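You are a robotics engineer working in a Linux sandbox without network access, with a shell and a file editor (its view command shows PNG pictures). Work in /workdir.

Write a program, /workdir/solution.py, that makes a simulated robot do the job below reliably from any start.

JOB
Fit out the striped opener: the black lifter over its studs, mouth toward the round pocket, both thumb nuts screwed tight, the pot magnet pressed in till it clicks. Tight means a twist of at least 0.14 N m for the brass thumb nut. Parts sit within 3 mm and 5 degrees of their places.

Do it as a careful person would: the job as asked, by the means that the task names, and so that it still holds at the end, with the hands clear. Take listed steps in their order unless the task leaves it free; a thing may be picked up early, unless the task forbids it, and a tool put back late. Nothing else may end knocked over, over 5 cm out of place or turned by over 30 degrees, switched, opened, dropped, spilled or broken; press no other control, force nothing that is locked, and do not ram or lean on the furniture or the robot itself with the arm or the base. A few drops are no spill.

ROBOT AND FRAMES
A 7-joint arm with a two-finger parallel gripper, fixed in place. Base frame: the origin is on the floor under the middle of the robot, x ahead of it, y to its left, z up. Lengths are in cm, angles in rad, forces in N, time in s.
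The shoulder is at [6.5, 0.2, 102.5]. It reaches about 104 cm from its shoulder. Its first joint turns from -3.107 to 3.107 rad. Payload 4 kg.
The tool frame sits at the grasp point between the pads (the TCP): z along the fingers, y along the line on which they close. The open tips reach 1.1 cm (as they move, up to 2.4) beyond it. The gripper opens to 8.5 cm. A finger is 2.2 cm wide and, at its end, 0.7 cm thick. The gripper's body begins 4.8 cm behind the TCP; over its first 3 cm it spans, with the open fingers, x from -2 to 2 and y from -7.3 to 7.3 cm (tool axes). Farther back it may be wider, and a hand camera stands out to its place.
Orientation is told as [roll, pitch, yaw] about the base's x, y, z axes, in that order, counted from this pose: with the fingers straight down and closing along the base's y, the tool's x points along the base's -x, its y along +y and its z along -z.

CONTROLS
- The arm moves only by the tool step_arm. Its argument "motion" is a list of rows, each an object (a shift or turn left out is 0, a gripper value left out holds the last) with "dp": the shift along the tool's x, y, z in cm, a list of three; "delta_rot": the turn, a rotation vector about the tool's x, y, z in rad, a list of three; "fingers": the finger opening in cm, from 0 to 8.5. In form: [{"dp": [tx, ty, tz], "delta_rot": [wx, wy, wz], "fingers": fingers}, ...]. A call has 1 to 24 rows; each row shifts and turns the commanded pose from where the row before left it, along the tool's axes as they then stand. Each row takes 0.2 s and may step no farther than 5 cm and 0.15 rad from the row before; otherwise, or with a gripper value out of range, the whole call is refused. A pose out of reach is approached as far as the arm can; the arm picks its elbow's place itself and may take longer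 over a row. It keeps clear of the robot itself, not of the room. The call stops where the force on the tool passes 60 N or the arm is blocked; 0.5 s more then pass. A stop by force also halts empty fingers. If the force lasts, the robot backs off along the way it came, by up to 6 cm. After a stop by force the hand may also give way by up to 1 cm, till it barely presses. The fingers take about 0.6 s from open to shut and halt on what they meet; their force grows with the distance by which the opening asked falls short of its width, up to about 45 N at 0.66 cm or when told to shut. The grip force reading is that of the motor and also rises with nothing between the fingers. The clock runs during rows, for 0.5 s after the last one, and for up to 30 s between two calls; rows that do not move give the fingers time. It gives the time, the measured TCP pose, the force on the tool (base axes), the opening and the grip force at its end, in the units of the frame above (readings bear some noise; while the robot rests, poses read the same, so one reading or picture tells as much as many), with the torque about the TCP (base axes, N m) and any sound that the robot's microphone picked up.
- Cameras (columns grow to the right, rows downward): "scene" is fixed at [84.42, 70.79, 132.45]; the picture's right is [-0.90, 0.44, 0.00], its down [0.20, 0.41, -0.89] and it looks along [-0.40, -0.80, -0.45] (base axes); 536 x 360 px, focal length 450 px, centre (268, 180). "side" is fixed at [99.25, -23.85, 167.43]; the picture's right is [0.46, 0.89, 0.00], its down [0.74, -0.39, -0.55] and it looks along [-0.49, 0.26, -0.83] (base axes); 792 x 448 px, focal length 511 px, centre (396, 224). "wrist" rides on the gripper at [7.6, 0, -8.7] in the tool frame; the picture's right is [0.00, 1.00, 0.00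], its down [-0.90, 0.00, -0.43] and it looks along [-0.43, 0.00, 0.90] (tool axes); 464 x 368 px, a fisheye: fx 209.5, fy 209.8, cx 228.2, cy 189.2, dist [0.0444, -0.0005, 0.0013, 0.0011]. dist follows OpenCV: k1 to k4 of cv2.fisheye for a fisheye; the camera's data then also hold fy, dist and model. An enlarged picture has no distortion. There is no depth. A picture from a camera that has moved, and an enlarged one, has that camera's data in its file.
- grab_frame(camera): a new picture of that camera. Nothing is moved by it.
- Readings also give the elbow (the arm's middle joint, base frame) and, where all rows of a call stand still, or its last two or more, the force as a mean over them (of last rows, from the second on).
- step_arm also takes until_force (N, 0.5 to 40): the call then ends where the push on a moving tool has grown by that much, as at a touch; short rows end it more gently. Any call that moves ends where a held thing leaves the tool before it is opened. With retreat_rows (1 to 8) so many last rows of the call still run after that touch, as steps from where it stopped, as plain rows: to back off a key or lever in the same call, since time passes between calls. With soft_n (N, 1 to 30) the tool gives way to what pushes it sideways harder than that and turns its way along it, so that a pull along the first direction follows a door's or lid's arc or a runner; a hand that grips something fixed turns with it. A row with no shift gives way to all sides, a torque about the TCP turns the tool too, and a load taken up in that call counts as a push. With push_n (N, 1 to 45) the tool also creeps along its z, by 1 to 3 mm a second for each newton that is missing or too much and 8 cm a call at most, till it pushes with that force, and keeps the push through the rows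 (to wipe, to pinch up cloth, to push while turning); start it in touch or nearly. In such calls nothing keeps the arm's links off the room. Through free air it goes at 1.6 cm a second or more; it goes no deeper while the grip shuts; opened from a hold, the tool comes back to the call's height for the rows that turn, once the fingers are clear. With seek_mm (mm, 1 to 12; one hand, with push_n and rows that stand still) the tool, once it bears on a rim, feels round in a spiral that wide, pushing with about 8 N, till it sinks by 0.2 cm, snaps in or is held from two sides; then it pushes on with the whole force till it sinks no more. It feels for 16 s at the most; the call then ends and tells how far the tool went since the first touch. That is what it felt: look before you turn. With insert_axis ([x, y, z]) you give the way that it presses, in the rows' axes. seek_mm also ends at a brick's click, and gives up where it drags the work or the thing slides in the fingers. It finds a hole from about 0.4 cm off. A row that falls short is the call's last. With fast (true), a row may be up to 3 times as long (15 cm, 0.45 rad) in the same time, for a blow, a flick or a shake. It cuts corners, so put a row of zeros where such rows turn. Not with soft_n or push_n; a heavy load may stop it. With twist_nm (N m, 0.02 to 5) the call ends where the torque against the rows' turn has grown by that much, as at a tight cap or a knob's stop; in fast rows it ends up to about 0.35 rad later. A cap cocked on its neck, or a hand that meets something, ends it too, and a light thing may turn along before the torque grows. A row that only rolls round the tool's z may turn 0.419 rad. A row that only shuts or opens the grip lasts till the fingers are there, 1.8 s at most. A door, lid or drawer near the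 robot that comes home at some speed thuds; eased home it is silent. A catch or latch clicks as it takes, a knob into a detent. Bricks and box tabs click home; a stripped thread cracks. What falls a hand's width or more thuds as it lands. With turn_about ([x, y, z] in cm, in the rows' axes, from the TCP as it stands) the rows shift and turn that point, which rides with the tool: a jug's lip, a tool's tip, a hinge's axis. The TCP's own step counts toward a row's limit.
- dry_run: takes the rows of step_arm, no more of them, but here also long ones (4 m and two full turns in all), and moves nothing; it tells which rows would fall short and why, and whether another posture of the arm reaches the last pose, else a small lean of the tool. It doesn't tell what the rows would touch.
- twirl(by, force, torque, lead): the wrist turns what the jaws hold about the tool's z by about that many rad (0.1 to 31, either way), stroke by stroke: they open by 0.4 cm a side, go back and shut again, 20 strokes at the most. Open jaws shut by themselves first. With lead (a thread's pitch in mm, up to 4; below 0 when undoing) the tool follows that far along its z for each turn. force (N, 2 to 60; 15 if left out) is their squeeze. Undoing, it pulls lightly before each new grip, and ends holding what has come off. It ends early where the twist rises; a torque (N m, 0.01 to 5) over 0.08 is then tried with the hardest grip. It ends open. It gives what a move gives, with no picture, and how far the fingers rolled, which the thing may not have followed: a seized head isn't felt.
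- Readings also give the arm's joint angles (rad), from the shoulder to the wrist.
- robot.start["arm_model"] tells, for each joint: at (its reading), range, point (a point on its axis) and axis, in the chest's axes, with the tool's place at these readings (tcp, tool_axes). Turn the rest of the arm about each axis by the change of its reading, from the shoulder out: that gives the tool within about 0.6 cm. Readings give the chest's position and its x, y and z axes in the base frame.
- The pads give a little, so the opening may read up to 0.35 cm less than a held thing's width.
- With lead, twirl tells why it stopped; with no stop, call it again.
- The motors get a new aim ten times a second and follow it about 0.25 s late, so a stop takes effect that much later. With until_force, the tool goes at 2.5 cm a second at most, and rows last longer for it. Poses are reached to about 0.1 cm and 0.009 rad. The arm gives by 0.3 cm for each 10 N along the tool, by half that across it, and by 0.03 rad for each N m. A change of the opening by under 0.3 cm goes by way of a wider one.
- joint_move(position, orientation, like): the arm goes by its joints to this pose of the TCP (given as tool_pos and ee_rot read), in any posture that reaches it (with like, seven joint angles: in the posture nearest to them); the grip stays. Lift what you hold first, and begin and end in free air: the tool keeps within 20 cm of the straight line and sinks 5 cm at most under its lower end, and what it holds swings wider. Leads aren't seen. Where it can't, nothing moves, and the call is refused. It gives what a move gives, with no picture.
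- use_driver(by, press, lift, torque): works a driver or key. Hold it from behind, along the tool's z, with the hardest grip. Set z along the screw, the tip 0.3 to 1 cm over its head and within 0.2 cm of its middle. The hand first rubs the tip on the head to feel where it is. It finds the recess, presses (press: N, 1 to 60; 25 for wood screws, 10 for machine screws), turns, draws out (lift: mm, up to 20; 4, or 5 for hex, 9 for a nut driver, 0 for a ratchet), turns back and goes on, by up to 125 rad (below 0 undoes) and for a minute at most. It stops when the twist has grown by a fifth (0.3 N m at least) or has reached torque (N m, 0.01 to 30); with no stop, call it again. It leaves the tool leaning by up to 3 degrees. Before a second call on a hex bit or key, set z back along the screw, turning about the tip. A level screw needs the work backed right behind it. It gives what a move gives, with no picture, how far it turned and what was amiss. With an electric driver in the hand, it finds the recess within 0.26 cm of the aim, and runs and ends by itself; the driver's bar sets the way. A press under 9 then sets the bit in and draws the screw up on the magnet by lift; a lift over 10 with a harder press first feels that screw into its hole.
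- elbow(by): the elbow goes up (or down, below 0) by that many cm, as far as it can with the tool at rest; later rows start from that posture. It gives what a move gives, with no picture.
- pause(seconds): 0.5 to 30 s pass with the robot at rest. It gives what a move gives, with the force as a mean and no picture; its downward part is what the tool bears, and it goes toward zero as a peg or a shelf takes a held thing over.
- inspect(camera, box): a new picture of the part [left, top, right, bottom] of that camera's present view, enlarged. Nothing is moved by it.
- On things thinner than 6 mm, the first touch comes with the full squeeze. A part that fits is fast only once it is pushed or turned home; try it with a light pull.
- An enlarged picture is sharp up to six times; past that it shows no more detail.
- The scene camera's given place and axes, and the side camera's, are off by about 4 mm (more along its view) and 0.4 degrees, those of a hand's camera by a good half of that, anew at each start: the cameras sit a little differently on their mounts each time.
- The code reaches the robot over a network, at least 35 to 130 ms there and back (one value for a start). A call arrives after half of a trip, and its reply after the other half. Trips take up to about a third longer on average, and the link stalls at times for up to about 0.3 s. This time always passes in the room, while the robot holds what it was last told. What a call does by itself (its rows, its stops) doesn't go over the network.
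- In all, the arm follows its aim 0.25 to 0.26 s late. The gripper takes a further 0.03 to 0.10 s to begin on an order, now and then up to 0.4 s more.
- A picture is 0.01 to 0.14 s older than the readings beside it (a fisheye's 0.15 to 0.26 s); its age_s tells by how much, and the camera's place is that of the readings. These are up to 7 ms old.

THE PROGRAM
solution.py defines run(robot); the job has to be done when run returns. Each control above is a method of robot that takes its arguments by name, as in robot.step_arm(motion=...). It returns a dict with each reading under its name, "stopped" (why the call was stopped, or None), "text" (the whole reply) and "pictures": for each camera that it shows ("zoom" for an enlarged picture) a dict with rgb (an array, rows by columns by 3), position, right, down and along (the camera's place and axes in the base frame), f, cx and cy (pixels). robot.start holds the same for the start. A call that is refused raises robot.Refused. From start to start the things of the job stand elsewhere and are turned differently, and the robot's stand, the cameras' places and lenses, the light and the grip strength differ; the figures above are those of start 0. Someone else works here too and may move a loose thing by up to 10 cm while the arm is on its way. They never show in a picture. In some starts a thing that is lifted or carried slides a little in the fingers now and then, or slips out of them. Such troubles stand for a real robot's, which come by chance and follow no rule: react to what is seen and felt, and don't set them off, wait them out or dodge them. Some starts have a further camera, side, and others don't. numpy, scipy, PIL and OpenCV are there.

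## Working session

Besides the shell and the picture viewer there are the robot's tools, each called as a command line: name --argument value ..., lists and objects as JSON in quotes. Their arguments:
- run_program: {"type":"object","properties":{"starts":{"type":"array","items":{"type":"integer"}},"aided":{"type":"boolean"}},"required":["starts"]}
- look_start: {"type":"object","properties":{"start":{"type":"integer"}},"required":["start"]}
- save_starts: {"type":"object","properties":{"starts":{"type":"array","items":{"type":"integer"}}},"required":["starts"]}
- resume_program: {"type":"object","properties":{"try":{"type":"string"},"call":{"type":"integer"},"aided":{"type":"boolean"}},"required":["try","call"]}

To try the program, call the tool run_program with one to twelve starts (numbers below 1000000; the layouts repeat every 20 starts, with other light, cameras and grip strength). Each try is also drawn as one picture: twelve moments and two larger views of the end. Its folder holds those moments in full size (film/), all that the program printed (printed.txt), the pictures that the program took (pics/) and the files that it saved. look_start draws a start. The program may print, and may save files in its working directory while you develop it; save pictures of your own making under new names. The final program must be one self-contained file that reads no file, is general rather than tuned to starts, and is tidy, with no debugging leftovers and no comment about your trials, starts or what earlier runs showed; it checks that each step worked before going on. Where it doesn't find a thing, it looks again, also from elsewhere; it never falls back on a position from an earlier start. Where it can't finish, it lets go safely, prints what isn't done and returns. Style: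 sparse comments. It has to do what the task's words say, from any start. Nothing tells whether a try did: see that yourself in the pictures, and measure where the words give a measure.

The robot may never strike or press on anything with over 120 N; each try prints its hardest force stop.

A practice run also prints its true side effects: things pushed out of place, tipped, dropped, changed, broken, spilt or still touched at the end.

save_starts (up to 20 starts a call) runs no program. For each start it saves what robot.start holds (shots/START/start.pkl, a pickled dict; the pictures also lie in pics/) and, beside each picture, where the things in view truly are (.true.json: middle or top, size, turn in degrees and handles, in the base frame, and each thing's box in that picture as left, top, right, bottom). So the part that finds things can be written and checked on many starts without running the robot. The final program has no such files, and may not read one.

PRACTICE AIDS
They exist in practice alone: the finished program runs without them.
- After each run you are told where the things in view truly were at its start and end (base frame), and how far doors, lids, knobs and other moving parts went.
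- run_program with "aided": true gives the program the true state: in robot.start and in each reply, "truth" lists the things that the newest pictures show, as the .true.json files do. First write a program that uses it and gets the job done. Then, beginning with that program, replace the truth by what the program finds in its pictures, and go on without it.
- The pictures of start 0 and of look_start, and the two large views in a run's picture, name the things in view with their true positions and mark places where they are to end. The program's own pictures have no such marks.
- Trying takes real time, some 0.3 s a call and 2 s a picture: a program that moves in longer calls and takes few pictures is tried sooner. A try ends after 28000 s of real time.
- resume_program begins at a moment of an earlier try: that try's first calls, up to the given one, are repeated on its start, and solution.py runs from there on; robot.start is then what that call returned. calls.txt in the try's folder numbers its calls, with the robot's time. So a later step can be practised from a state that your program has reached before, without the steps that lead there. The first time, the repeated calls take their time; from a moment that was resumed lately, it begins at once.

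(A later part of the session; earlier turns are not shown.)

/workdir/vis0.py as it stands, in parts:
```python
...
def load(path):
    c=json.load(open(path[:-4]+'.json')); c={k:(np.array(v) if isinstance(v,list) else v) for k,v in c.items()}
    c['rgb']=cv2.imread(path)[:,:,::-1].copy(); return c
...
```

run_program --starts '[0,1,3,7,9,11]' --aided true

```text
start 0: the program ran to its end; ended at 122 s after 91 calls; force stops 0; side effects: none; picture: runs/010_start0/film.png
truly, at the start (base frame, cm): black lifter middle [66.6, -23.4, 84.1], turned -117.0 degrees; brass thumb nut middle [62.5, 16.1, 83.8], turned 11.0 degrees; brass thumb nut middle [62.4, 27.3, 83.8], turned 14.0 degrees; pot magnet middle [72.7, 16.7, 83.6], turned 153.0 degrees; striped opener middle [64.5, -1.5, 85.9], turned -90.0 degrees
truly, at the end (base frame, cm): black lifter middle [66.6, -23.3, 84.1], turned -117.0 degrees; brass thumb nut middle [62.4, 16.1, 83.8], turned 13.0 degrees; brass thumb nut middle [62.3, 27.2, 83.8], turned 14.0 degrees; pot magnet middle [68.7, 19.7, 83.6], turned 161.0 degrees; striped opener middle [64.5, -1.5, 85.9], turned -90.0 degrees; hand brush middle [88.2, -23.1, 86.9], turned -90.0 degrees; battery latch middle [92.5, -12.7, 92.1], turned to 0.0 degrees (shut 0.0, open 60.0); battery pack middle [92.5, -8.9, 93.5], turned -90.0 degrees; home key middle [97.2, -22.9, 87.1], slid to -0.0 (shut 0.0, open 0.3); bit change key middle [97.2, -28.1, 87.1], slid to -0.0 (shut 0.0, open 0.3); orbital sander middle [92.5, -4.3, 90.3], turned -90.0 degrees; jog forward key middle [101.0, -25.5, 87.1], slid to -0.0 (shut 0.0, open 0.3); sander switch middle [91.8, 3.7, 94.3], slid to 0.0 (shut 0.0, open 1.4); jog down key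 middle [101.0, -28.9, 87.1], slid to -0.0 (shut 0.0, open 0.3); sander pad middle [92.5, -0.5, 83.7], turned to -0.0 degrees (shut 0.0, open 360.0); jog left key middle [104.2, -22.1, 87.1], slid to -0.0 (shut 0.0, open 0.3)
truly, parts that move: sander switch slides from 0 (shut) to 14 (open) mm: 0 at the start, 0 to 0 on the way, 0 at the end; battery latch turns from 0 (shut) to 60 (open) degrees: 0 at the start, 0 to 0 on the way, 0 at the end; sander pad turns from 0 (shut) to 360 (open) degrees: -0 at the start, -0 to -0 on the way, -0 at the end; router switch turns from 0 (shut) to 30 (open) degrees: -0 at the start, -0 to -0 on the way, -0 at the end; home key slides from 0 (shut) to 3 (open) mm: -0 at the start, -0 to -0 on the way, -0 at the end; bit change key slides from 0 (shut) to 3 (open) mm: -0 at the start, -0 to -0 on the way, -0 at the end; jog forward key slides from 0 (shut) to 3 (open) mm: -0 at the start, -0 to -0 on the way, -0 at the end; jog down key slides from 0 (shut) to 3 (open) mm: -0 at the start, -0 to -0 on the way, -0 at the end
jm 8.6 [52.8, 4.99, 111.73] [0.002, 0.251, 3.138] F [0.8, 0.8, -0.3] T [-0.02, 0.01, -0.01] w 8.51 0.1 j7 -0.173 None []
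[-0.003, 0.201, -0.166, 1.438, 0.079, 1.258, -0.173]
MOVED {'name': 'pot magnet', 'centre': [72.7, 16.7, 83.6], 'size': [2.5, 2.5, 1.2], 'yaw': 153.0, 'tilt': 0, 'foot_top_z': [83.0, 84.2]}
grip 58.9 [62.26, 27.38, 85.98] [-0.004, 0.002, -1.564] F [0.4, 0.4, 0.8] T [0.0, 0.01, 0.0] w 2.12 44.7 j7 0.923 None ['mean force: [0.14, -0.21, 0.18]']
lift 60.6 [62.25, 27.36, 92.12] [-0.004, 0.002, -1.564] F [0.0, 0.2, -0.7] T [0.02, 0.04, -0.02] w 2.12 45.1 j7 0.949 None ['mean force: [-0.07, -0.46, 0.09]']
carry 63.9 [59.63, -4.98, 92.4] [-0.004, 0.002, -1.564] F [0.7, 0.4, -0.7] T [0.0, 0.0, -0.02] w 2.12 44.7 j7 1.426 None ['mean force: [-0.04, -0.35, -0.6]']
grip 85.4 [62.34, 16.16, 85.77] [-0.002, 0.0, -1.576] F [-0.3, -1.0, 0.3] T [-0.03, 0.01, 0.04] w 2.11 45.4 j7 1.047 None ['mean force: [-0.18, 0.25, 0.21]']
lift 87.1 [62.34, 16.15, 92.0] [-0.003, 0.0, -1.574] F [0.0, 0.3, -0.7] T [0.04, 0.01, 0.02] w 2.11 44.9 j7 1.075 None ['mean force: [-0.31, -0.25, -0.18]']
carry 89.8 [59.43, -5.02, 92.49] [-0.003, 0.0, -1.574] F [0.6, 0.0, -0.6] T [0.01, 0.02, -0.03] w 2.11 44.9 j7 1.424 None ['mean force: [-0.01, -0.44, -0.46]']
grip 110.0 [66.91, -22.64, 86.13] [-0.002, -0.002, -2.04] F [-1.1, 1.0, -0.5] T [-0.11, -0.28, 0.03] w 3.82 44.9 j7 1.33 None ['mean force: [0.24, -0.13, 0.13]']
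lift 111.5 [67.16, -22.42, 92.23] [0.0, -0.002, -2.04] F [0.9, 1.0, -2.3] T [0.02, -0.01, -0.02] w 3.82 44.4 j7 1.344 None ['mean force: [-0.17, 0.02, -0.55]']
carry 113.8 [64.5, -5.04, 92.32] [0.0, -0.002, -2.04] F [-1.0, 0.6, -1.4] T [-0.02, 0.01, 0.02] w 3.82 45.0 j7 1.042 None ['mean force: [-0.2, 0.26, -1.51]']

start 1: the program ran to its end; ended at 117 s after 94 calls; force stops 0; side effects: none; picture: runs/010_start1/film.png
truly, at the start (base frame, cm): black lifter middle [47.4, -23.1, 84.1], turned 174.0 degrees; brass thumb nut middle [48.9, 26.5, 83.8], turned 176.0 degrees; brass thumb nut middle [37.6, 12.9, 83.8], turned 139.0 degrees; pot magnet middle [53.8, 26.7, 83.6], turned -112.0 degrees; bit height handwheel middle [37.5, 44.0, 74.9], turned to -0.0 degrees (shut 0.0, open 360.0)
truly, at the end (base frame, cm): black lifter middle [48.3, -2.0, 87.2], turned 174.0 degrees; brass thumb nut middle [49.0, 26.5, 83.8], turned 176.0 degrees; brass thumb nut middle [37.8, 12.9, 83.8], turned 138.0 degrees; pot magnet middle [58.0, 26.9, 83.6], turned -59.0 degrees; striped opener middle [49.5, 3.5, 85.9], turned -90.0 degrees; battery pack middle [77.5, -3.9, 93.5], turned -90.0 degrees; orbital sander middle [77.5, 0.7, 90.3], turned -90.0 degrees; sander switch middle [76.8, 8.7, 94.3], slid to 0.0 (shut 0.0, open 1.4); battery latch middle [77.5, -7.7, 92.1], turned to 0.0 degrees (shut 0.0, open 60.0); sander pad middle [77.5, 4.5, 83.7], turned to -0.0 degrees (shut 0.0, open 360.0); straight bit middle [70.8, 19.3, 83.4], turned -6.0 degrees; hand brush middle [73.2, -18.0, 86.9], turned -90.0 degrees; home key middle [82.2, -17.9, 87.1], slid to -0.0 (shut 0.0, open 0.3); router switch middle [82.0, 20.0, 88.7], turned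 to -0.0 degrees (shut 0.0, open 30.0); bit change key middle [82.2, -23.1, 87.1], slid to -0.0 (shut 0.0, open 0.3); jog forward key middle [86.0, -20.5, 87.1], slid to -0.0 (shut 0.0, open 0.3)
truly, parts that move: bit height handwheel turns from 0 (shut) to 360 (open) degrees: -0 at the start, -0 to -0 on the way, -0 at the end; sander switch slides from 0 (shut) to 14 (open) mm: 0 at the start, 0 to 0 on the way, 0 at the end; battery latch turns from 0 (shut) to 60 (open) degrees: 0 at the start, 0 to 0 on the way, 0 at the end; sander pad turns from 0 (shut) to 360 (open) degrees: -0 at the start, -0 to -0 on the way, -0 at the end; router switch turns from 0 (shut) to 30 (open) degrees: -0 at the start, -0 to -0 on the way, -0 at the end; home key slides from 0 (shut) to 3 (open) mm: -0 at the start, -0 to -0 on the way, -0 at the end; bit change key slides from 0 (shut) to 3 (open) mm: -0 at the start, -0 to -0 on the way, -0 at the end; jog forward key slides from 0 (shut) to 3 (open) mm: -0 at the start, -0 to -0 on the way, -0 at the end
jm 7.6 [52.78, 4.98, 111.73] [0.005, 0.253, -3.14] F [-0.2, 0.5, 0.1] T [0.01, -0.01, -0.01] w 8.54 0.1 j7 -0.166 None []
[0.003, 0.199, -0.155, 1.44, 0.075, 1.257, -0.166]
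grip 46.8 [53.75, 26.85, 86.02] [-0.005, 0.007, -1.574] F [1.5, 0.0, -0.2] T [0.02, -0.01, -0.03] w 2.47 21.1 j7 0.539 None ['mean force: [0.04, 0.31, 0.22]']
lift 48.8 [53.87, 26.83, 92.15] [-0.005, 0.007, -1.574] F [0.0, 0.8, -0.2] T [-0.04, 0.02, -0.03] w 0.0 13.3 j7 0.583 stopped in row 5: the held thing left the tool; the commanded pose is now the measured one ['mean force: [-0.16, 0.09, 0.56]', 'stopped in row 5: the held thing left the tool; the commanded pose is now the measured one']
carry 51.9 [44.48, -0.14, 92.46] [-0.003, 0.007, -1.574] F [0.2, -0.5, 0.0] T [-0.02, -0.01, 0.01] w 0.0 13.8 j7 0.956 None ['mean force: [-0.15, -0.57, -0.04]']
grip 63.1 [37.49, 12.82, 85.9] [-0.002, 0.0, -3.138] F [0.1, -0.3, 0.6] T [0.01, 0.01, 0.03] w 2.16 20.4 j7 -0.852 None ['mean force: [-0.04, 0.05, 0.2]']
lift 64.8 [37.72, 12.81, 91.92] [-0.002, 0.0, -3.138] F [-0.5, 0.1, -0.5] T [0.01, 0.05, -0.03] w 2.16 21.0 j7 -0.716 None ['mean force: [0.25, 0.2, 0.06]']
carry 66.8 [44.52, -0.03, 92.51] [-0.002, 0.0, -3.138] F [0.8, 0.5, 0.2] T [0.02, -0.01, -0.02] w 2.16 20.9 j7 -0.349 None ['mean force: [0.36, -0.68, -0.37]']
grip 85.8 [48.96, 26.43, 85.88] [0.001, 0.0, -1.573] F [-1.2, -0.5, -0.6] T [0.0, 0.0, -0.01] w 2.22 20.2 j7 0.38 None ['mean force: [-0.16, 0.0, -0.31]']
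lift 87.4 [48.89, 26.49, 91.87] [0.001, 0.0, -1.573] F [0.5, -0.2, -0.7] T [0.0, 0.0, -0.01] w 2.22 20.3 j7 0.443 None ['mean force: [0.0, 0.08, -0.14]']
carry 90.3 [44.43, 0.04, 92.65] [-0.002, -0.006, -1.573] F [0.9, 0.4, 0.0] T [0.01, 0.02, 0.03] w 2.22 20.6 j7 0.857 None ['mean force: [-0.38, -0.65, -0.53]']
grip 112.0 [48.42, -23.23, 86.26] [0.002, 0.0, 3.039] F [1.0, 0.8, 0.3] T [0.01, -0.01, -0.01] w 3.78 20.9 j7 -0.037 None ['mean force: [0.34, -0.02, -0.14]']
lift 113.5 [48.38, -23.28, 92.12] [0.002, 0.0, 3.039] F [0.2, 0.0, -1.3] T [-0.03, -0.01, -0.02] w 3.78 20.5 j7 0.024 None ['mean force: [-0.34, -0.02, -0.7]']
carry 116.2 [49.29, -0.05, 92.55] [0.005, 0.0, 3.039] F [0.7, -0.9, -0.9] T [0.03, -0.01, 0.0] w 0.0 16.8 j7 -0.49 None ['mean force: [0.38, 0.29, -0.11]']

start 3: the program ran to its end; ended at 131 s after 104 calls; force stops 0; side effects: none; picture: runs/010_start3/film.png
truly, at the start (base frame, cm): black lifter middle [55.7, -22.5, 84.1], turned -152.0 degrees; brass thumb nut middle [44.3, 2.2, 83.8], turned -71.0 degrees; brass thumb nut middle [65.3, 30.6, 83.8], turned 60.0 degrees; pot magnet middle [52.7, 21.8, 83.6], turned -147.0 degrees; striped opener middle [54.5, 3.5, 85.9], turned -90.0 degrees
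truly, at the end (base frame, cm): black lifter middle [55.7, -22.5, 84.1], turned -152.0 degrees; brass thumb nut middle [44.4, 2.3, 83.8], turned -72.0 degrees; brass thumb nut middle [65.4, 30.6, 83.8], turned 60.0 degrees; pot magnet middle [52.5, 21.9, 83.6], turned -146.0 degrees; hand brush middle [78.2, -18.0, 86.9], turned -90.0 degrees; striped opener middle [54.5, 3.5, 85.9], turned -90.0 degrees; battery latch middle [82.5, -7.7, 92.1], turned to 0.0 degrees (shut 0.0, open 60.0); battery pack middle [82.5, -3.9, 93.5], turned -90.0 degrees; bit change key middle [87.2, -23.1, 87.1], slid to -0.0 (shut 0.0, open 0.3); home key middle [87.2, -17.9, 87.1], slid to -0.0 (shut 0.0, open 0.3); jog forward key middle [91.0, -20.5, 87.1], slid to -0.0 (shut 0.0, open 0.3); jog down key middle [91.0, -23.9, 87.1], slid to -0.0 (shut 0.0, open 0.3); orbital sander middle [82.5, 0.7, 90.3], turned -90.0 degrees; jog right key middle [94.2, -23.9, 87.1], slid to -0.0 (shut 0.0, open 0.3); jog left key middle [94.2, -17.1, 87.1], slid to -0.0 (shut 0.0, open 0.3); sander switch middle [81.8, 8.7, 94.3], slid to 0.0 (shut 0.0, open 1.4)
truly, parts that move: sander switch slides from 0 (shut) to 14 (open) mm: 0 at the start, 0 to 0 on the way, 0 at the end; battery latch turns from 0 (shut) to 60 (open) degrees: 0 at the start, 0 to 0 on the way, 0 at the end; sander pad turns from 0 (shut) to 360 (open) degrees: -0 at the start, -0 to -0 on the way, -0 at the end; router switch turns from 0 (shut) to 30 (open) degrees: -0 at the start, -0 to -0 on the way, -0 at the end; home key slides from 0 (shut) to 3 (open) mm: -0 at the start, -0 to -0 on the way, -0 at the end; bit change key slides from 0 (shut) to 3 (open) mm: -0 at the start, -0 to -0 on the way, -0 at the end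; jog forward key slides from 0 (shut) to 3 (open) mm: -0 at the start, -0 to -0 on the way, -0 at the end; jog down key slides from 0 (shut) to 3 (open) mm: -0 at the start, -0 to -0 on the way, -0 at the end
jm 9.3 [52.84, 5.0, 111.71] [-0.003, 0.249, 3.136] F [0.5, -0.3, -0.5] T [0.01, -0.02, -0.03] w 8.52 0.1 j7 -0.166 None []
[0.002, 0.201, -0.155, 1.438, 0.07, 1.258, -0.166]
grip 48.3 [52.55, 21.68, 85.82] [-0.002, 0.002, -1.565] F [0.2, 0.8, 0.6] T [0.01, 0.04, 0.02] w 2.45 32.1 j7 0.665 None ['mean force: [0.04, 0.01, -0.01]']
lift 49.9 [52.55, 21.73, 91.95] [-0.002, 0.002, -1.565] F [0.2, -1.0, -0.5] T [-0.04, 0.01, 0.0] w 2.45 31.7 j7 0.719 None ['mean force: [-0.21, -0.06, 0.32]']
carry 52.5 [49.46, 0.04, 92.5] [-0.002, 0.002, -1.565] F [-0.4, -0.3, -1.2] T [-0.02, -0.01, -0.01] w 2.45 32.4 j7 1.105 None ['mean force: [-0.15, -0.35, -0.06]']
grip 72.5 [65.3, 30.53, 85.81] [0.004, -0.002, -1.573] F [0.1, -0.7, 0.9] T [0.0, 0.0, 0.0] w 2.19 31.8 j7 0.862 None ['mean force: [-0.04, -0.42, -0.19]']
lift 74.1 [65.32, 30.59, 92.08] [0.004, -0.002, -1.573] F [0.2, -0.4, -1.7] T [0.0, 0.01, 0.04] w 2.19 31.8 j7 0.904 None ['mean force: [-0.09, -0.13, 0.4]']
carry 77.5 [49.49, 0.03, 92.54] [0.004, -0.002, -1.573] F [-0.1, 0.0, 0.3] T [0.0, 0.01, 0.0] w 2.19 31.7 j7 1.155 None ['mean force: [-0.08, -0.15, -0.46]']
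grip 97.1 [44.24, 2.36, 85.89] [0.001, 0.0, -3.142] F [0.2, 0.2, 0.1] T [0.0, -0.01, 0.01] w 2.16 31.5 j7 -0.286 None ['mean force: [-0.01, -0.36, -0.07]']
lift 98.8 [44.37, 2.27, 92.08] [0.001, 0.0, -3.142] F [0.4, -0.7, -0.6] T [0.01, 0.01, -0.03] w 2.16 32.1 j7 -0.223 None ['mean force: [-0.34, -0.03, 0.24]']
carry 100.2 [49.62, -0.01, 92.41] [0.001, 0.0, -3.142] F [-0.7, 0.4, 0.1] T [0.03, -0.01, 0.02] w 2.16 32.3 j7 -0.168 None ['mean force: [0.02, -0.19, -0.06]']
grip 117.7 [56.57, -21.96, 86.09] [0.0, 0.002, -2.655] F [0.1, -0.1, 0.9] T [-0.12, -0.1, -0.02] w 3.8 31.9 j7 0.702 None ['mean force: [-0.11, -0.14, 0.03]']
lift 119.1 [56.56, -22.12, 91.94] [0.0, 0.002, -2.655] F [-0.3, 0.5, -1.7] T [-0.01, -0.04, 0.0] w 3.8 32.5 j7 0.728 None ['mean force: [0.23, 0.01, -1.03]']
carry 121.7 [54.46, -0.01, 92.33] [0.0, 0.002, -2.655] F [0.9, 0.9, -0.6] T [-0.04, 0.03, 0.04] w 3.8 31.9 j7 0.293 None ['mean force: [-0.14, 0.45, -1.3]']

start 7: the program ran to its end; ended at 117 s after 91 calls; force stops 0; side effects: none; picture: runs/010_start7/film.png
truly, at the start (base frame, cm): black lifter middle [58.5, -11.1, 84.1], turned 110.0 degrees; brass thumb nut middle [44.3, 13.5, 83.8], turned -43.0 degrees; brass thumb nut middle [45.5, 31.3, 83.8], turned -91.0 degrees; pot magnet middle [57.0, 38.6, 83.6], turned 21.0 degrees
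truly, at the end (base frame, cm): black lifter middle [66.1, -10.2, 84.1], turned 116.0 degrees; brass thumb nut middle [44.3, 13.5, 83.8], turned -43.0 degrees; brass thumb nut middle [45.4, 31.3, 83.8], turned -103.0 degrees; pot magnet middle [57.1, 38.6, 83.6], turned 13.0 degrees; hand brush middle [78.2, -8.0, 86.9], turned -90.0 degrees; striped opener middle [54.5, 13.5, 85.9], turned -90.0 degrees; battery latch middle [82.5, 2.3, 92.1], turned to 0.0 degrees (shut 0.0, open 60.0); battery pack middle [82.5, 6.1, 93.5], turned -90.0 degrees; bit change key middle [87.2, -13.1, 87.1], slid to -0.0 (shut 0.0, open 0.3); home key middle [87.2, -7.9, 87.1], slid to -0.0 (shut 0.0, open 0.3); jog forward key middle [91.0, -10.5, 87.1], slid to -0.0 (shut 0.0, open 0.3); jog down key middle [91.0, -13.9, 87.1], slid to -0.0 (shut 0.0, open 0.3); orbital sander middle [82.5, 10.7, 90.3], turned -90.0 degrees; jog right key middle [94.2, -13.9, 87.1], slid to -0.0 (shut 0.0, open 0.3); jog left key middle [94.2, -7.1, 87.1], slid to -0.0 (shut 0.0, open 0.3); sander switch middle [81.8, 18.7, 94.3], slid to 0.0 (shut 0.0, open 1.4)
truly, parts that move: battery latch turns from 0 (shut) to 60 (open) degrees: 0 at the start, 0 to 0 on the way, 0 at the end; sander switch slides from 0 (shut) to 14 (open) mm: 0 at the start, 0 to 0 on the way, 0 at the end; sander pad turns from 0 (shut) to 360 (open) degrees: -0 at the start, -0 to -0 on the way, -0 at the end; home key slides from 0 (shut) to 3 (open) mm: -0 at the start, -0 to -0 on the way, -0 at the end; router switch turns from 0 (shut) to 30 (open) degrees: -0 at the start, -0 to -0 on the way, -0 at the end; bit change key slides from 0 (shut) to 3 (open) mm: -0 at the start, -0 to -0 on the way, -0 at the end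; jog forward key slides from 0 (shut) to 3 (open) mm: -0 at the start, -0 to -0 on the way, -0 at the end; jog down key slides from 0 (shut) to 3 (open) mm: -0 at the start, -0 to -0 on the way, -0 at the end
jm 7.2 [52.8, 4.96, 111.7] [0.005, 0.25, -3.14] F [0.2, 0.2, 0.6] T [-0.01, 0.03, 0.01] w 8.5 0.0 j7 -0.166 None []
[0.007, 0.201, -0.15, 1.438, 0.075, 1.26, -0.166]
grip 47.3 [57.06, 38.74, 86.08] [-0.003, 0.007, -1.571] F [-0.8, 0.3, 0.4] T [-0.02, -0.05, -0.03] w 2.47 33.9 j7 0.606 None ['mean force: [-0.22, 0.03, 0.03]']
lift 49.0 [57.02, 38.64, 92.14] [-0.003, 0.007, -1.571] F [-0.7, -0.2, -0.6] T [-0.02, 0.03, 0.0] w 2.47 33.9 j7 0.635 None ['mean force: [-0.34, 0.11, 0.01]']
carry 52.1 [49.62, 10.01, 92.46] [-0.003, 0.007, -1.572] F [-0.3, -0.3, 0.2] T [0.01, -0.01, 0.02] w 2.47 33.2 j7 0.852 None ['mean force: [0.02, -0.44, 0.07]']
grip 73.7 [45.4, 31.28, 85.88] [0.0, 0.0, -1.576] F [-0.2, -0.4, 0.5] T [0.02, -0.03, 0.02] w 2.19 33.9 j7 0.37 None ['mean force: [0.09, -0.17, 0.05]']
lift 75.4 [45.45, 31.21, 92.02] [0.0, 0.0, -1.576] F [-0.4, 0.0, -1.0] T [-0.02, 0.0, 0.01] w 2.18 33.6 j7 0.433 None ['mean force: [-0.28, -0.23, -0.24]']
carry 78.1 [49.4, 9.96, 92.42] [-0.007, -0.002, -1.574] F [-0.6, -0.3, 0.1] T [0.04, 0.0, -0.02] w 2.11 33.8 j7 0.826 None ['mean force: [0.02, -0.42, -0.17]']
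grip 97.4 [44.36, 13.5, 85.99] [0.003, 0.002, -3.135] F [0.0, -0.1, 1.2] T [-0.02, 0.02, 0.0] w 2.15 33.8 j7 -0.648 None ['mean force: [0.27, 0.11, 0.11]']
lift 99.1 [44.38, 13.56, 92.04] [0.003, 0.002, -3.135] F [0.1, -0.1, -1.2] T [-0.03, -0.01, -0.01] w 2.15 33.5 j7 -0.597 None ['mean force: [0.01, 0.12, -0.15]']
carry 100.8 [49.54, 10.08, 92.55] [0.002, -0.004, -3.136] F [-1.1, 0.0, 0.3] T [0.02, 0.02, 0.02] w 2.15 33.6 j7 -0.476 None ['mean force: [0.41, -0.17, -0.38]']
MOVED {'name': 'black lifter', 'centre': [58.5, -11.1, 84.1], 'size': [5.0, 12.2, 2.2], 'yaw': 110.0, 'tilt': 0, 'foot_top_z': [83.0, 85.2]}

start 9: the program ran to its end; ended at 122 s after 92 calls; force stops 0; side effects: none; picture: runs/010_start9/film.png
truly, at the start (base frame, cm): black lifter middle [63.9, -16.8, 84.1], turned -84.0 degrees; brass thumb nut middle [47.7, 38.4, 83.8], turned -161.0 degrees; brass thumb nut middle [52.4, -9.7, 83.8], turned -17.0 degrees; pot magnet middle [43.6, 18.1, 83.6], turned -79.0 degrees
truly, at the end (base frame, cm): black lifter middle [63.8, -16.8, 84.1], turned -84.0 degrees; brass thumb nut middle [47.8, 38.3, 83.8], turned -161.0 degrees; brass thumb nut middle [52.4, -9.7, 83.8], turned -17.0 degrees; pot magnet middle [43.7, 18.1, 83.6], turned -79.0 degrees; hand brush middle [78.2, -13.0, 86.9], turned -90.0 degrees; battery latch middle [82.5, -2.7, 92.1], turned to 0.0 degrees (shut 0.0, open 60.0); battery pack middle [82.5, 1.1, 93.5], turned -90.0 degrees; bit change key middle [87.2, -18.1, 87.1], slid to -0.0 (shut 0.0, open 0.3); home key middle [87.2, -12.9, 87.1], slid to -0.0 (shut 0.0, open 0.3); striped opener middle [54.5, 8.5, 85.9], turned -90.0 degrees; jog forward key middle [91.0, -15.5, 87.1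], slid to -0.0 (shut 0.0, open 0.3); jog down key middle [91.0, -18.9, 87.1], slid to -0.0 (shut 0.0, open 0.3); orbital sander middle [82.5, 5.7, 90.3], turned -90.0 degrees; jog right key middle [94.2, -18.9, 87.1], slid to -0.0 (shut 0.0, open 0.3); jog left key middle [94.2, -12.1, 87.1], slid to -0.0 (shut 0.0, open 0.3); sander pad middle [82.5, 9.5, 83.7], turned to -0.0 degrees (shut 0.0, open 360.0)
truly, parts that move: battery latch turns from 0 (shut) to 60 (open) degrees: 0 at the start, 0 to 0 on the way, 0 at the end; sander pad turns from 0 (shut) to 360 (open) degrees: -0 at the start, -0 to -0 on the way, -0 at the end; sander switch slides from 0 (shut) to 14 (open) mm: 0 at the start, 0 to 0 on the way, 0 at the end; router switch turns from 0 (shut) to 30 (open) degrees: -0 at the start, -0 to -0 on the way, -0 at the end; home key slides from 0 (shut) to 3 (open) mm: -0 at the start, -0 to -0 on the way, -0 at the end; bit change key slides from 0 (shut) to 3 (open) mm: -0 at the start, -0 to -0 on the way, -0 at the end; jog forward key slides from 0 (shut) to 3 (open) mm: -0 at the start, -0 to -0 on the way, -0 at the end; jog down key slides from 0 (shut) to 3 (open) mm: -0 at the start, -0 to -0 on the way, -0 at the end
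jm 7.5 [52.8, 5.05, 111.71] [0.0, 0.253, 3.14] F [0.2, -1.0, -0.3] T [0.01, -0.02, 0.0] w 8.53 0.1 j7 -0.171 None []
[-0.003, 0.199, -0.166, 1.442, 0.077, 1.255, -0.171]
grip 46.0 [43.35, 18.03, 85.94] [-0.003, -0.003, -3.14] F [0.9, -0.3, 0.5] T [0.03, -0.02, 0.02] w 2.42 39.0 j7 -0.749 None ['mean force: [-0.03, 0.41, 0.26]']
lift 47.6 [43.58, 18.17, 92.16] [-0.001, -0.003, -3.14] F [0.8, -0.4, -1.3] T [0.0, 0.01, -0.02] w 2.42 38.2 j7 -0.686 None ['mean force: [-0.27, -0.16, -0.08]']
carry 49.7 [49.5, 4.82, 92.45] [-0.001, -0.003, -3.14] F [-0.7, -0.5, -1.1] T [-0.02, 0.02, -0.01] w 2.42 39.1 j7 -0.339 None ['mean force: [0.18, -0.62, -0.38]']
bump {'name': 'brass thumb nut', 'centre': [52.4, -9.7, 83.8], 'size': [2.2, 2.2, 1.7], 'yaw': -17.0, 'tilt': 0, 'foot_top_z': [83.0, 84.7]} [52.43 -9.83 86.97]
grip 82.0 [47.74, 38.54, 85.69] [0.0, 0.001, -1.576] F [-0.5, -0.6, 0.2] T [-0.02, 0.02, 0.01] w 2.14 38.8 j7 0.398 None ['mean force: [-0.1, -0.11, -0.03]']
lift 83.7 [47.63, 38.53, 91.96] [0.0, 0.001, -1.576] F [0.3, -0.4, -1.0] T [0.02, 0.02, 0.02] w 2.14 38.7 j7 0.442 None ['mean force: [-0.03, -0.25, -0.14]']
carry 87.1 [49.74, 4.92, 92.31] [-0.002, -0.004, -1.575] F [0.1, -0.6, 0.3] T [-0.01, 0.05, 0.01] w 2.14 38.9 j7 0.963 None ['mean force: [0.05, -0.59, -0.13]']
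grip 109.6 [63.77, -15.87, 86.11] [-0.002, -0.002, 1.672] F [-0.5, 0.8, 0.5] T [-0.02, 0.12, -0.02] w 3.81 38.7 j7 -1.236 None ['mean force: [-0.05, -0.1, 0.21]']
lift 111.0 [63.74, -15.94, 92.09] [-0.002, -0.002, 1.672] F [-0.3, 0.3, -1.6] T [-0.01, 0.02, -0.02] w 3.81 38.6 j7 -1.241 None ['mean force: [-0.38, 0.1, -0.74]']
carry 113.7 [54.59, 4.93, 92.47] [-0.002, -0.002, 1.672] F [0.1, 0.7, -1.1] T [0.01, 0.0, -0.03] w 3.81 38.5 j7 -1.628 None ['mean force: [-0.16, 0.67, -1.9]']

start 11: the program ran to its end; ended at 134 s after 104 calls; force stops 0; side effects: none; picture: runs/010_start11/film.png
truly, at the start (base frame, cm): black lifter middle [57.1, -14.7, 84.1], turned -54.0 degrees; brass thumb nut middle [56.9, 39.1, 83.8], turned 176.0 degrees; brass thumb nut middle [65.3, 30.6, 83.8], turned -151.0 degrees; pot magnet middle [47.7, 13.3, 83.6], turned -36.0 degrees
truly, at the end (base frame, cm): black lifter middle [58.5, -15.5, 84.1], turned -55.0 degrees; brass thumb nut middle [56.8, 39.1, 83.8], turned 176.0 degrees; brass thumb nut middle [65.3, 30.5, 83.8], turned -163.0 degrees; pot magnet middle [47.7, 13.3, 83.6], turned -35.0 degrees; striped opener middle [59.5, 8.5, 85.9], turned -90.0 degrees; hand brush middle [83.2, -13.0, 86.9], turned -90.0 degrees; battery latch middle [87.5, -2.7, 92.1], turned to 0.0 degrees (shut 0.0, open 60.0); battery pack middle [87.5, 1.1, 93.5], turned -90.0 degrees; home key middle [92.2, -12.9, 87.1], slid to -0.0 (shut 0.0, open 0.3); bit change key middle [92.2, -18.1, 87.1], slid to -0.0 (shut 0.0, open 0.3); orbital sander middle [87.5, 5.7, 90.3], turned -90.0 degrees; sander switch middle [86.8, 13.7, 94.3], slid to 0.0 (shut 0.0, open 1.4); sander pad middle [87.5, 9.5, 83.7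], turned to -0.0 degrees (shut 0.0, open 360.0)
truly, parts that move: sander switch slides from 0 (shut) to 14 (open) mm: 0 at the start, 0 to 0 on the way, 0 at the end; sander pad turns from 0 (shut) to 360 (open) degrees: -0 at the start, -0 to -0 on the way, -0 at the end; battery latch turns from 0 (shut) to 60 (open) degrees: 0 at the start, 0 to 0 on the way, 0 at the end; router switch turns from 0 (shut) to 30 (open) degrees: -0 at the start, -0 to -0 on the way, -0 at the end; home key slides from 0 (shut) to 3 (open) mm: -0 at the start, -0 to -0 on the way, -0 at the end; bit change key slides from 0 (shut) to 3 (open) mm: -0 at the start, -0 to -0 on the way, -0 at the end; jog forward key slides from 0 (shut) to 3 (open) mm: -0 at the start, -0 to -0 on the way, -0 at the end; jog down key slides from 0 (shut) to 3 (open) mm: -0 at the start, -0 to -0 on the way, -0 at the end
jm 7.8 [52.76, 4.99, 111.68] [0.002, 0.251, -3.138] F [-0.7, 0.6, 0.1] T [0.0, 0.02, 0.01] w 8.53 0.0 j7 -0.164 None []
[-0.017, 0.199, -0.178, 1.442, 0.077, 1.255, -0.164]
grip 45.7 [47.78, 13.44, 85.99] [-0.004, 0.0, 3.14] F [0.4, 0.1, 1.2] T [-0.03, 0.02, -0.01] w 2.44 34.8 j7 -0.515 None ['mean force: [-0.02, -0.05, 0.47]']
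lift 47.3 [47.81, 13.34, 92.08] [-0.004, 0.0, 3.14] F [-0.5, 0.1, -0.6] T [0.01, 0.02, -0.01] w 2.44 34.7 j7 -0.471 None ['mean force: [-0.14, 0.04, 0.16]']
carry 49.1 [54.54, 4.91, 92.47] [-0.004, 0.0, 3.14] F [-0.9, 0.0, -0.9] T [0.03, 0.0, 0.02] w 2.44 34.6 j7 -0.251 None ['mean force: [0.25, -0.57, -0.37]']
grip 67.7 [65.26, 30.68, 85.8] [-0.004, 0.0, -1.574] F [0.3, 0.5, -0.3] T [-0.03, -0.01, 0.01] w 2.22 35.0 j7 0.904 None ['mean force: [0.06, 0.04, 0.19]']
lift 69.4 [65.27, 30.56, 91.81] [-0.004, 0.0, -1.574] F [0.6, -0.2, -0.9] T [-0.05, -0.02, 0.01] w 2.22 34.9 j7 0.937 None ['mean force: [-0.4, 0.22, -0.03]']
carry 72.4 [54.46, 5.11, 92.42] [-0.005, 0.0, -1.574] F [0.5, 0.9, -0.3] T [0.01, -0.01, -0.07] w 2.15 34.6 j7 1.131 None ['mean force: [-0.26, -0.24, -0.5]']
grip 93.3 [56.83, 39.12, 85.81] [0.003, 0.0, -1.569] F [-0.2, 0.4, 0.5] T [-0.03, 0.01, 0.01] w 2.19 34.7 j7 0.668 None ['mean force: [-0.09, 0.06, 0.21]']
lift 94.9 [56.81, 39.17, 91.79] [0.003, 0.0, -1.569] F [0.2, 0.1, -0.4] T [0.0, 0.02, 0.02] w 2.19 34.6 j7 0.7 None ['mean force: [-0.44, -0.3, -0.14]']
carry 98.3 [54.44, 4.87, 92.49] [0.003, 0.0, -1.569] F [-0.5, -0.1, -0.9] T [-0.01, 0.0, 0.0] w 2.19 33.9 j7 1.117 None ['mean force: [-0.19, -0.24, -0.26]']
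grip 121.7 [56.53, -13.85, 85.98] [0.002, -0.002, 2.199] F [0.7, -0.4, -0.2] T [0.0, 0.03, 0.03] w 3.81 34.7 j7 -0.681 None ['mean force: [-0.04, 0.01, -0.03]']
lift 123.1 [56.58, -13.8, 92.0] [0.002, -0.002, 2.199] F [-0.3, 0.7, -2.3] T [-0.02, 0.0, -0.06] w 3.81 34.5 j7 -0.693 None ['mean force: [-0.11, 0.12, -0.93]']
carry 125.6 [59.67, 5.01, 92.42] [0.002, -0.002, 2.199] F [-0.2, -0.6, -0.9] T [-0.01, 0.0, 0.01] w 3.81 34.4 j7 -1.049 None ['mean force: [0.03, 0.47, -1.5]']
```

```bash
cd /workdir; ls runs/ runs/010*; 
```

```text
runs/:
002_start0
003_start0
004_start0
005_start0
006_start0
007_start0
008_start0
009_start0
010_start0
010_start1
010_start11
010_start3
010_start7
010_start9

runs/010_start0:
calls.txt
data.pkl
film
film.png
pics
printed.txt
solution.py

runs/010_start1:
calls.txt
data.pkl
film
film.png
pics
printed.txt
solution.py

runs/010_start11:
calls.txt
data.pkl
film
film.png
pics
printed.txt
solution.py

runs/010_start3:
calls.txt
data.pkl
film
film.png
pics
printed.txt
solution.py

runs/010_start7:
calls.txt
data.pkl
film
film.png
pics
printed.txt
solution.py

runs/010_start9:
calls.txt
data.pkl
film
film.png
pics
printed.txt
solution.py
```

```bash
cd /workdir
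cat > show.py <<'EOF'
import pickle,cv2,numpy as np
def sheet(ims,out,cols,w,labels=None):
    T=[]
    for i,im in enumerate(ims):
        t=np.zeros((w,w,3),np.uint8); s=w/max(im.shape[:2]); r=cv2.resize(im,None,fx=s,fy=s,interpolation=cv2.INTER_AREA if s<1 else cv2.INTER_LINEAR)[:w,:w]; t[:r.shape[0],:r.shape[1]]=r
        if labels: cv2.putText(t,str(labels[i]),(2,12),0,0.4,(0,255,0),1)
        T.append(t)
    while len(T)%cols: T.append(np.zeros((w,w,3),np.uint8))
    cv2.imwrite(out,np.vstack([np.hstack(T[i:i+cols]) for i in range(0,len(T),cols)])[:,:,::-1])
def data(s,run='010'): return pickle.load(open(f'runs/{run}_start{s}/data.pkl','rb'))
EOF
python3 -c "
from show import *
D=data(1); sheet([d['rgb'] for d in D],'pics/a.png',7,260,[d['tag'] for d in D])
for d in D:
    if d['tag'].startswith(('held','carried')): print(d['tag'],[(t['centre'],t['yaw'],t['tilt']) for t in d['truth'] if t['name'] in d['tag']])
print(sorted((pickle.load(open(f'shots/{s}/start.pkl','rb'))['finger_force']) for s in range(20)))
"
```

```text
held pot magnet [([58.0, 26.9, 83.6], -59.0, 180)]
carried pot magnet [([58.0, 26.9, 83.6], -59.0, 180)]
held brass thumb nut [([48.9, 26.5, 83.8], 176.0, 0), ([37.9, 12.8, 89.9], 138.0, 1)]
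carried brass thumb nut [([48.9, 26.5, 83.8], 176.0, 0), ([44.7, 0.0, 90.5], 138.0, 1)]
held brass thumb nut [([48.9, 26.6, 89.9], 176.0, 0), ([37.8, 12.9, 83.8], 138.0, 0)]
carried brass thumb nut [([44.4, 0.1, 90.6], 176.0, 0), ([37.8, 12.9, 83.8], 138.0, 0)]
held black lifter [([47.4, -23.2, 90.0], 174.0, 0)]
carried black lifter [([48.3, -2.0, 87.2], 174.0, 0)]
[0.0, 0.0, 0.0, 0.0, 0.0, 0.0, 0.1, 0.1, 0.1, 0.1, 0.1, 0.1, 0.1, 0.1, 0.1, 0.1, 0.1, 0.2, 0.2, 0.2]
```

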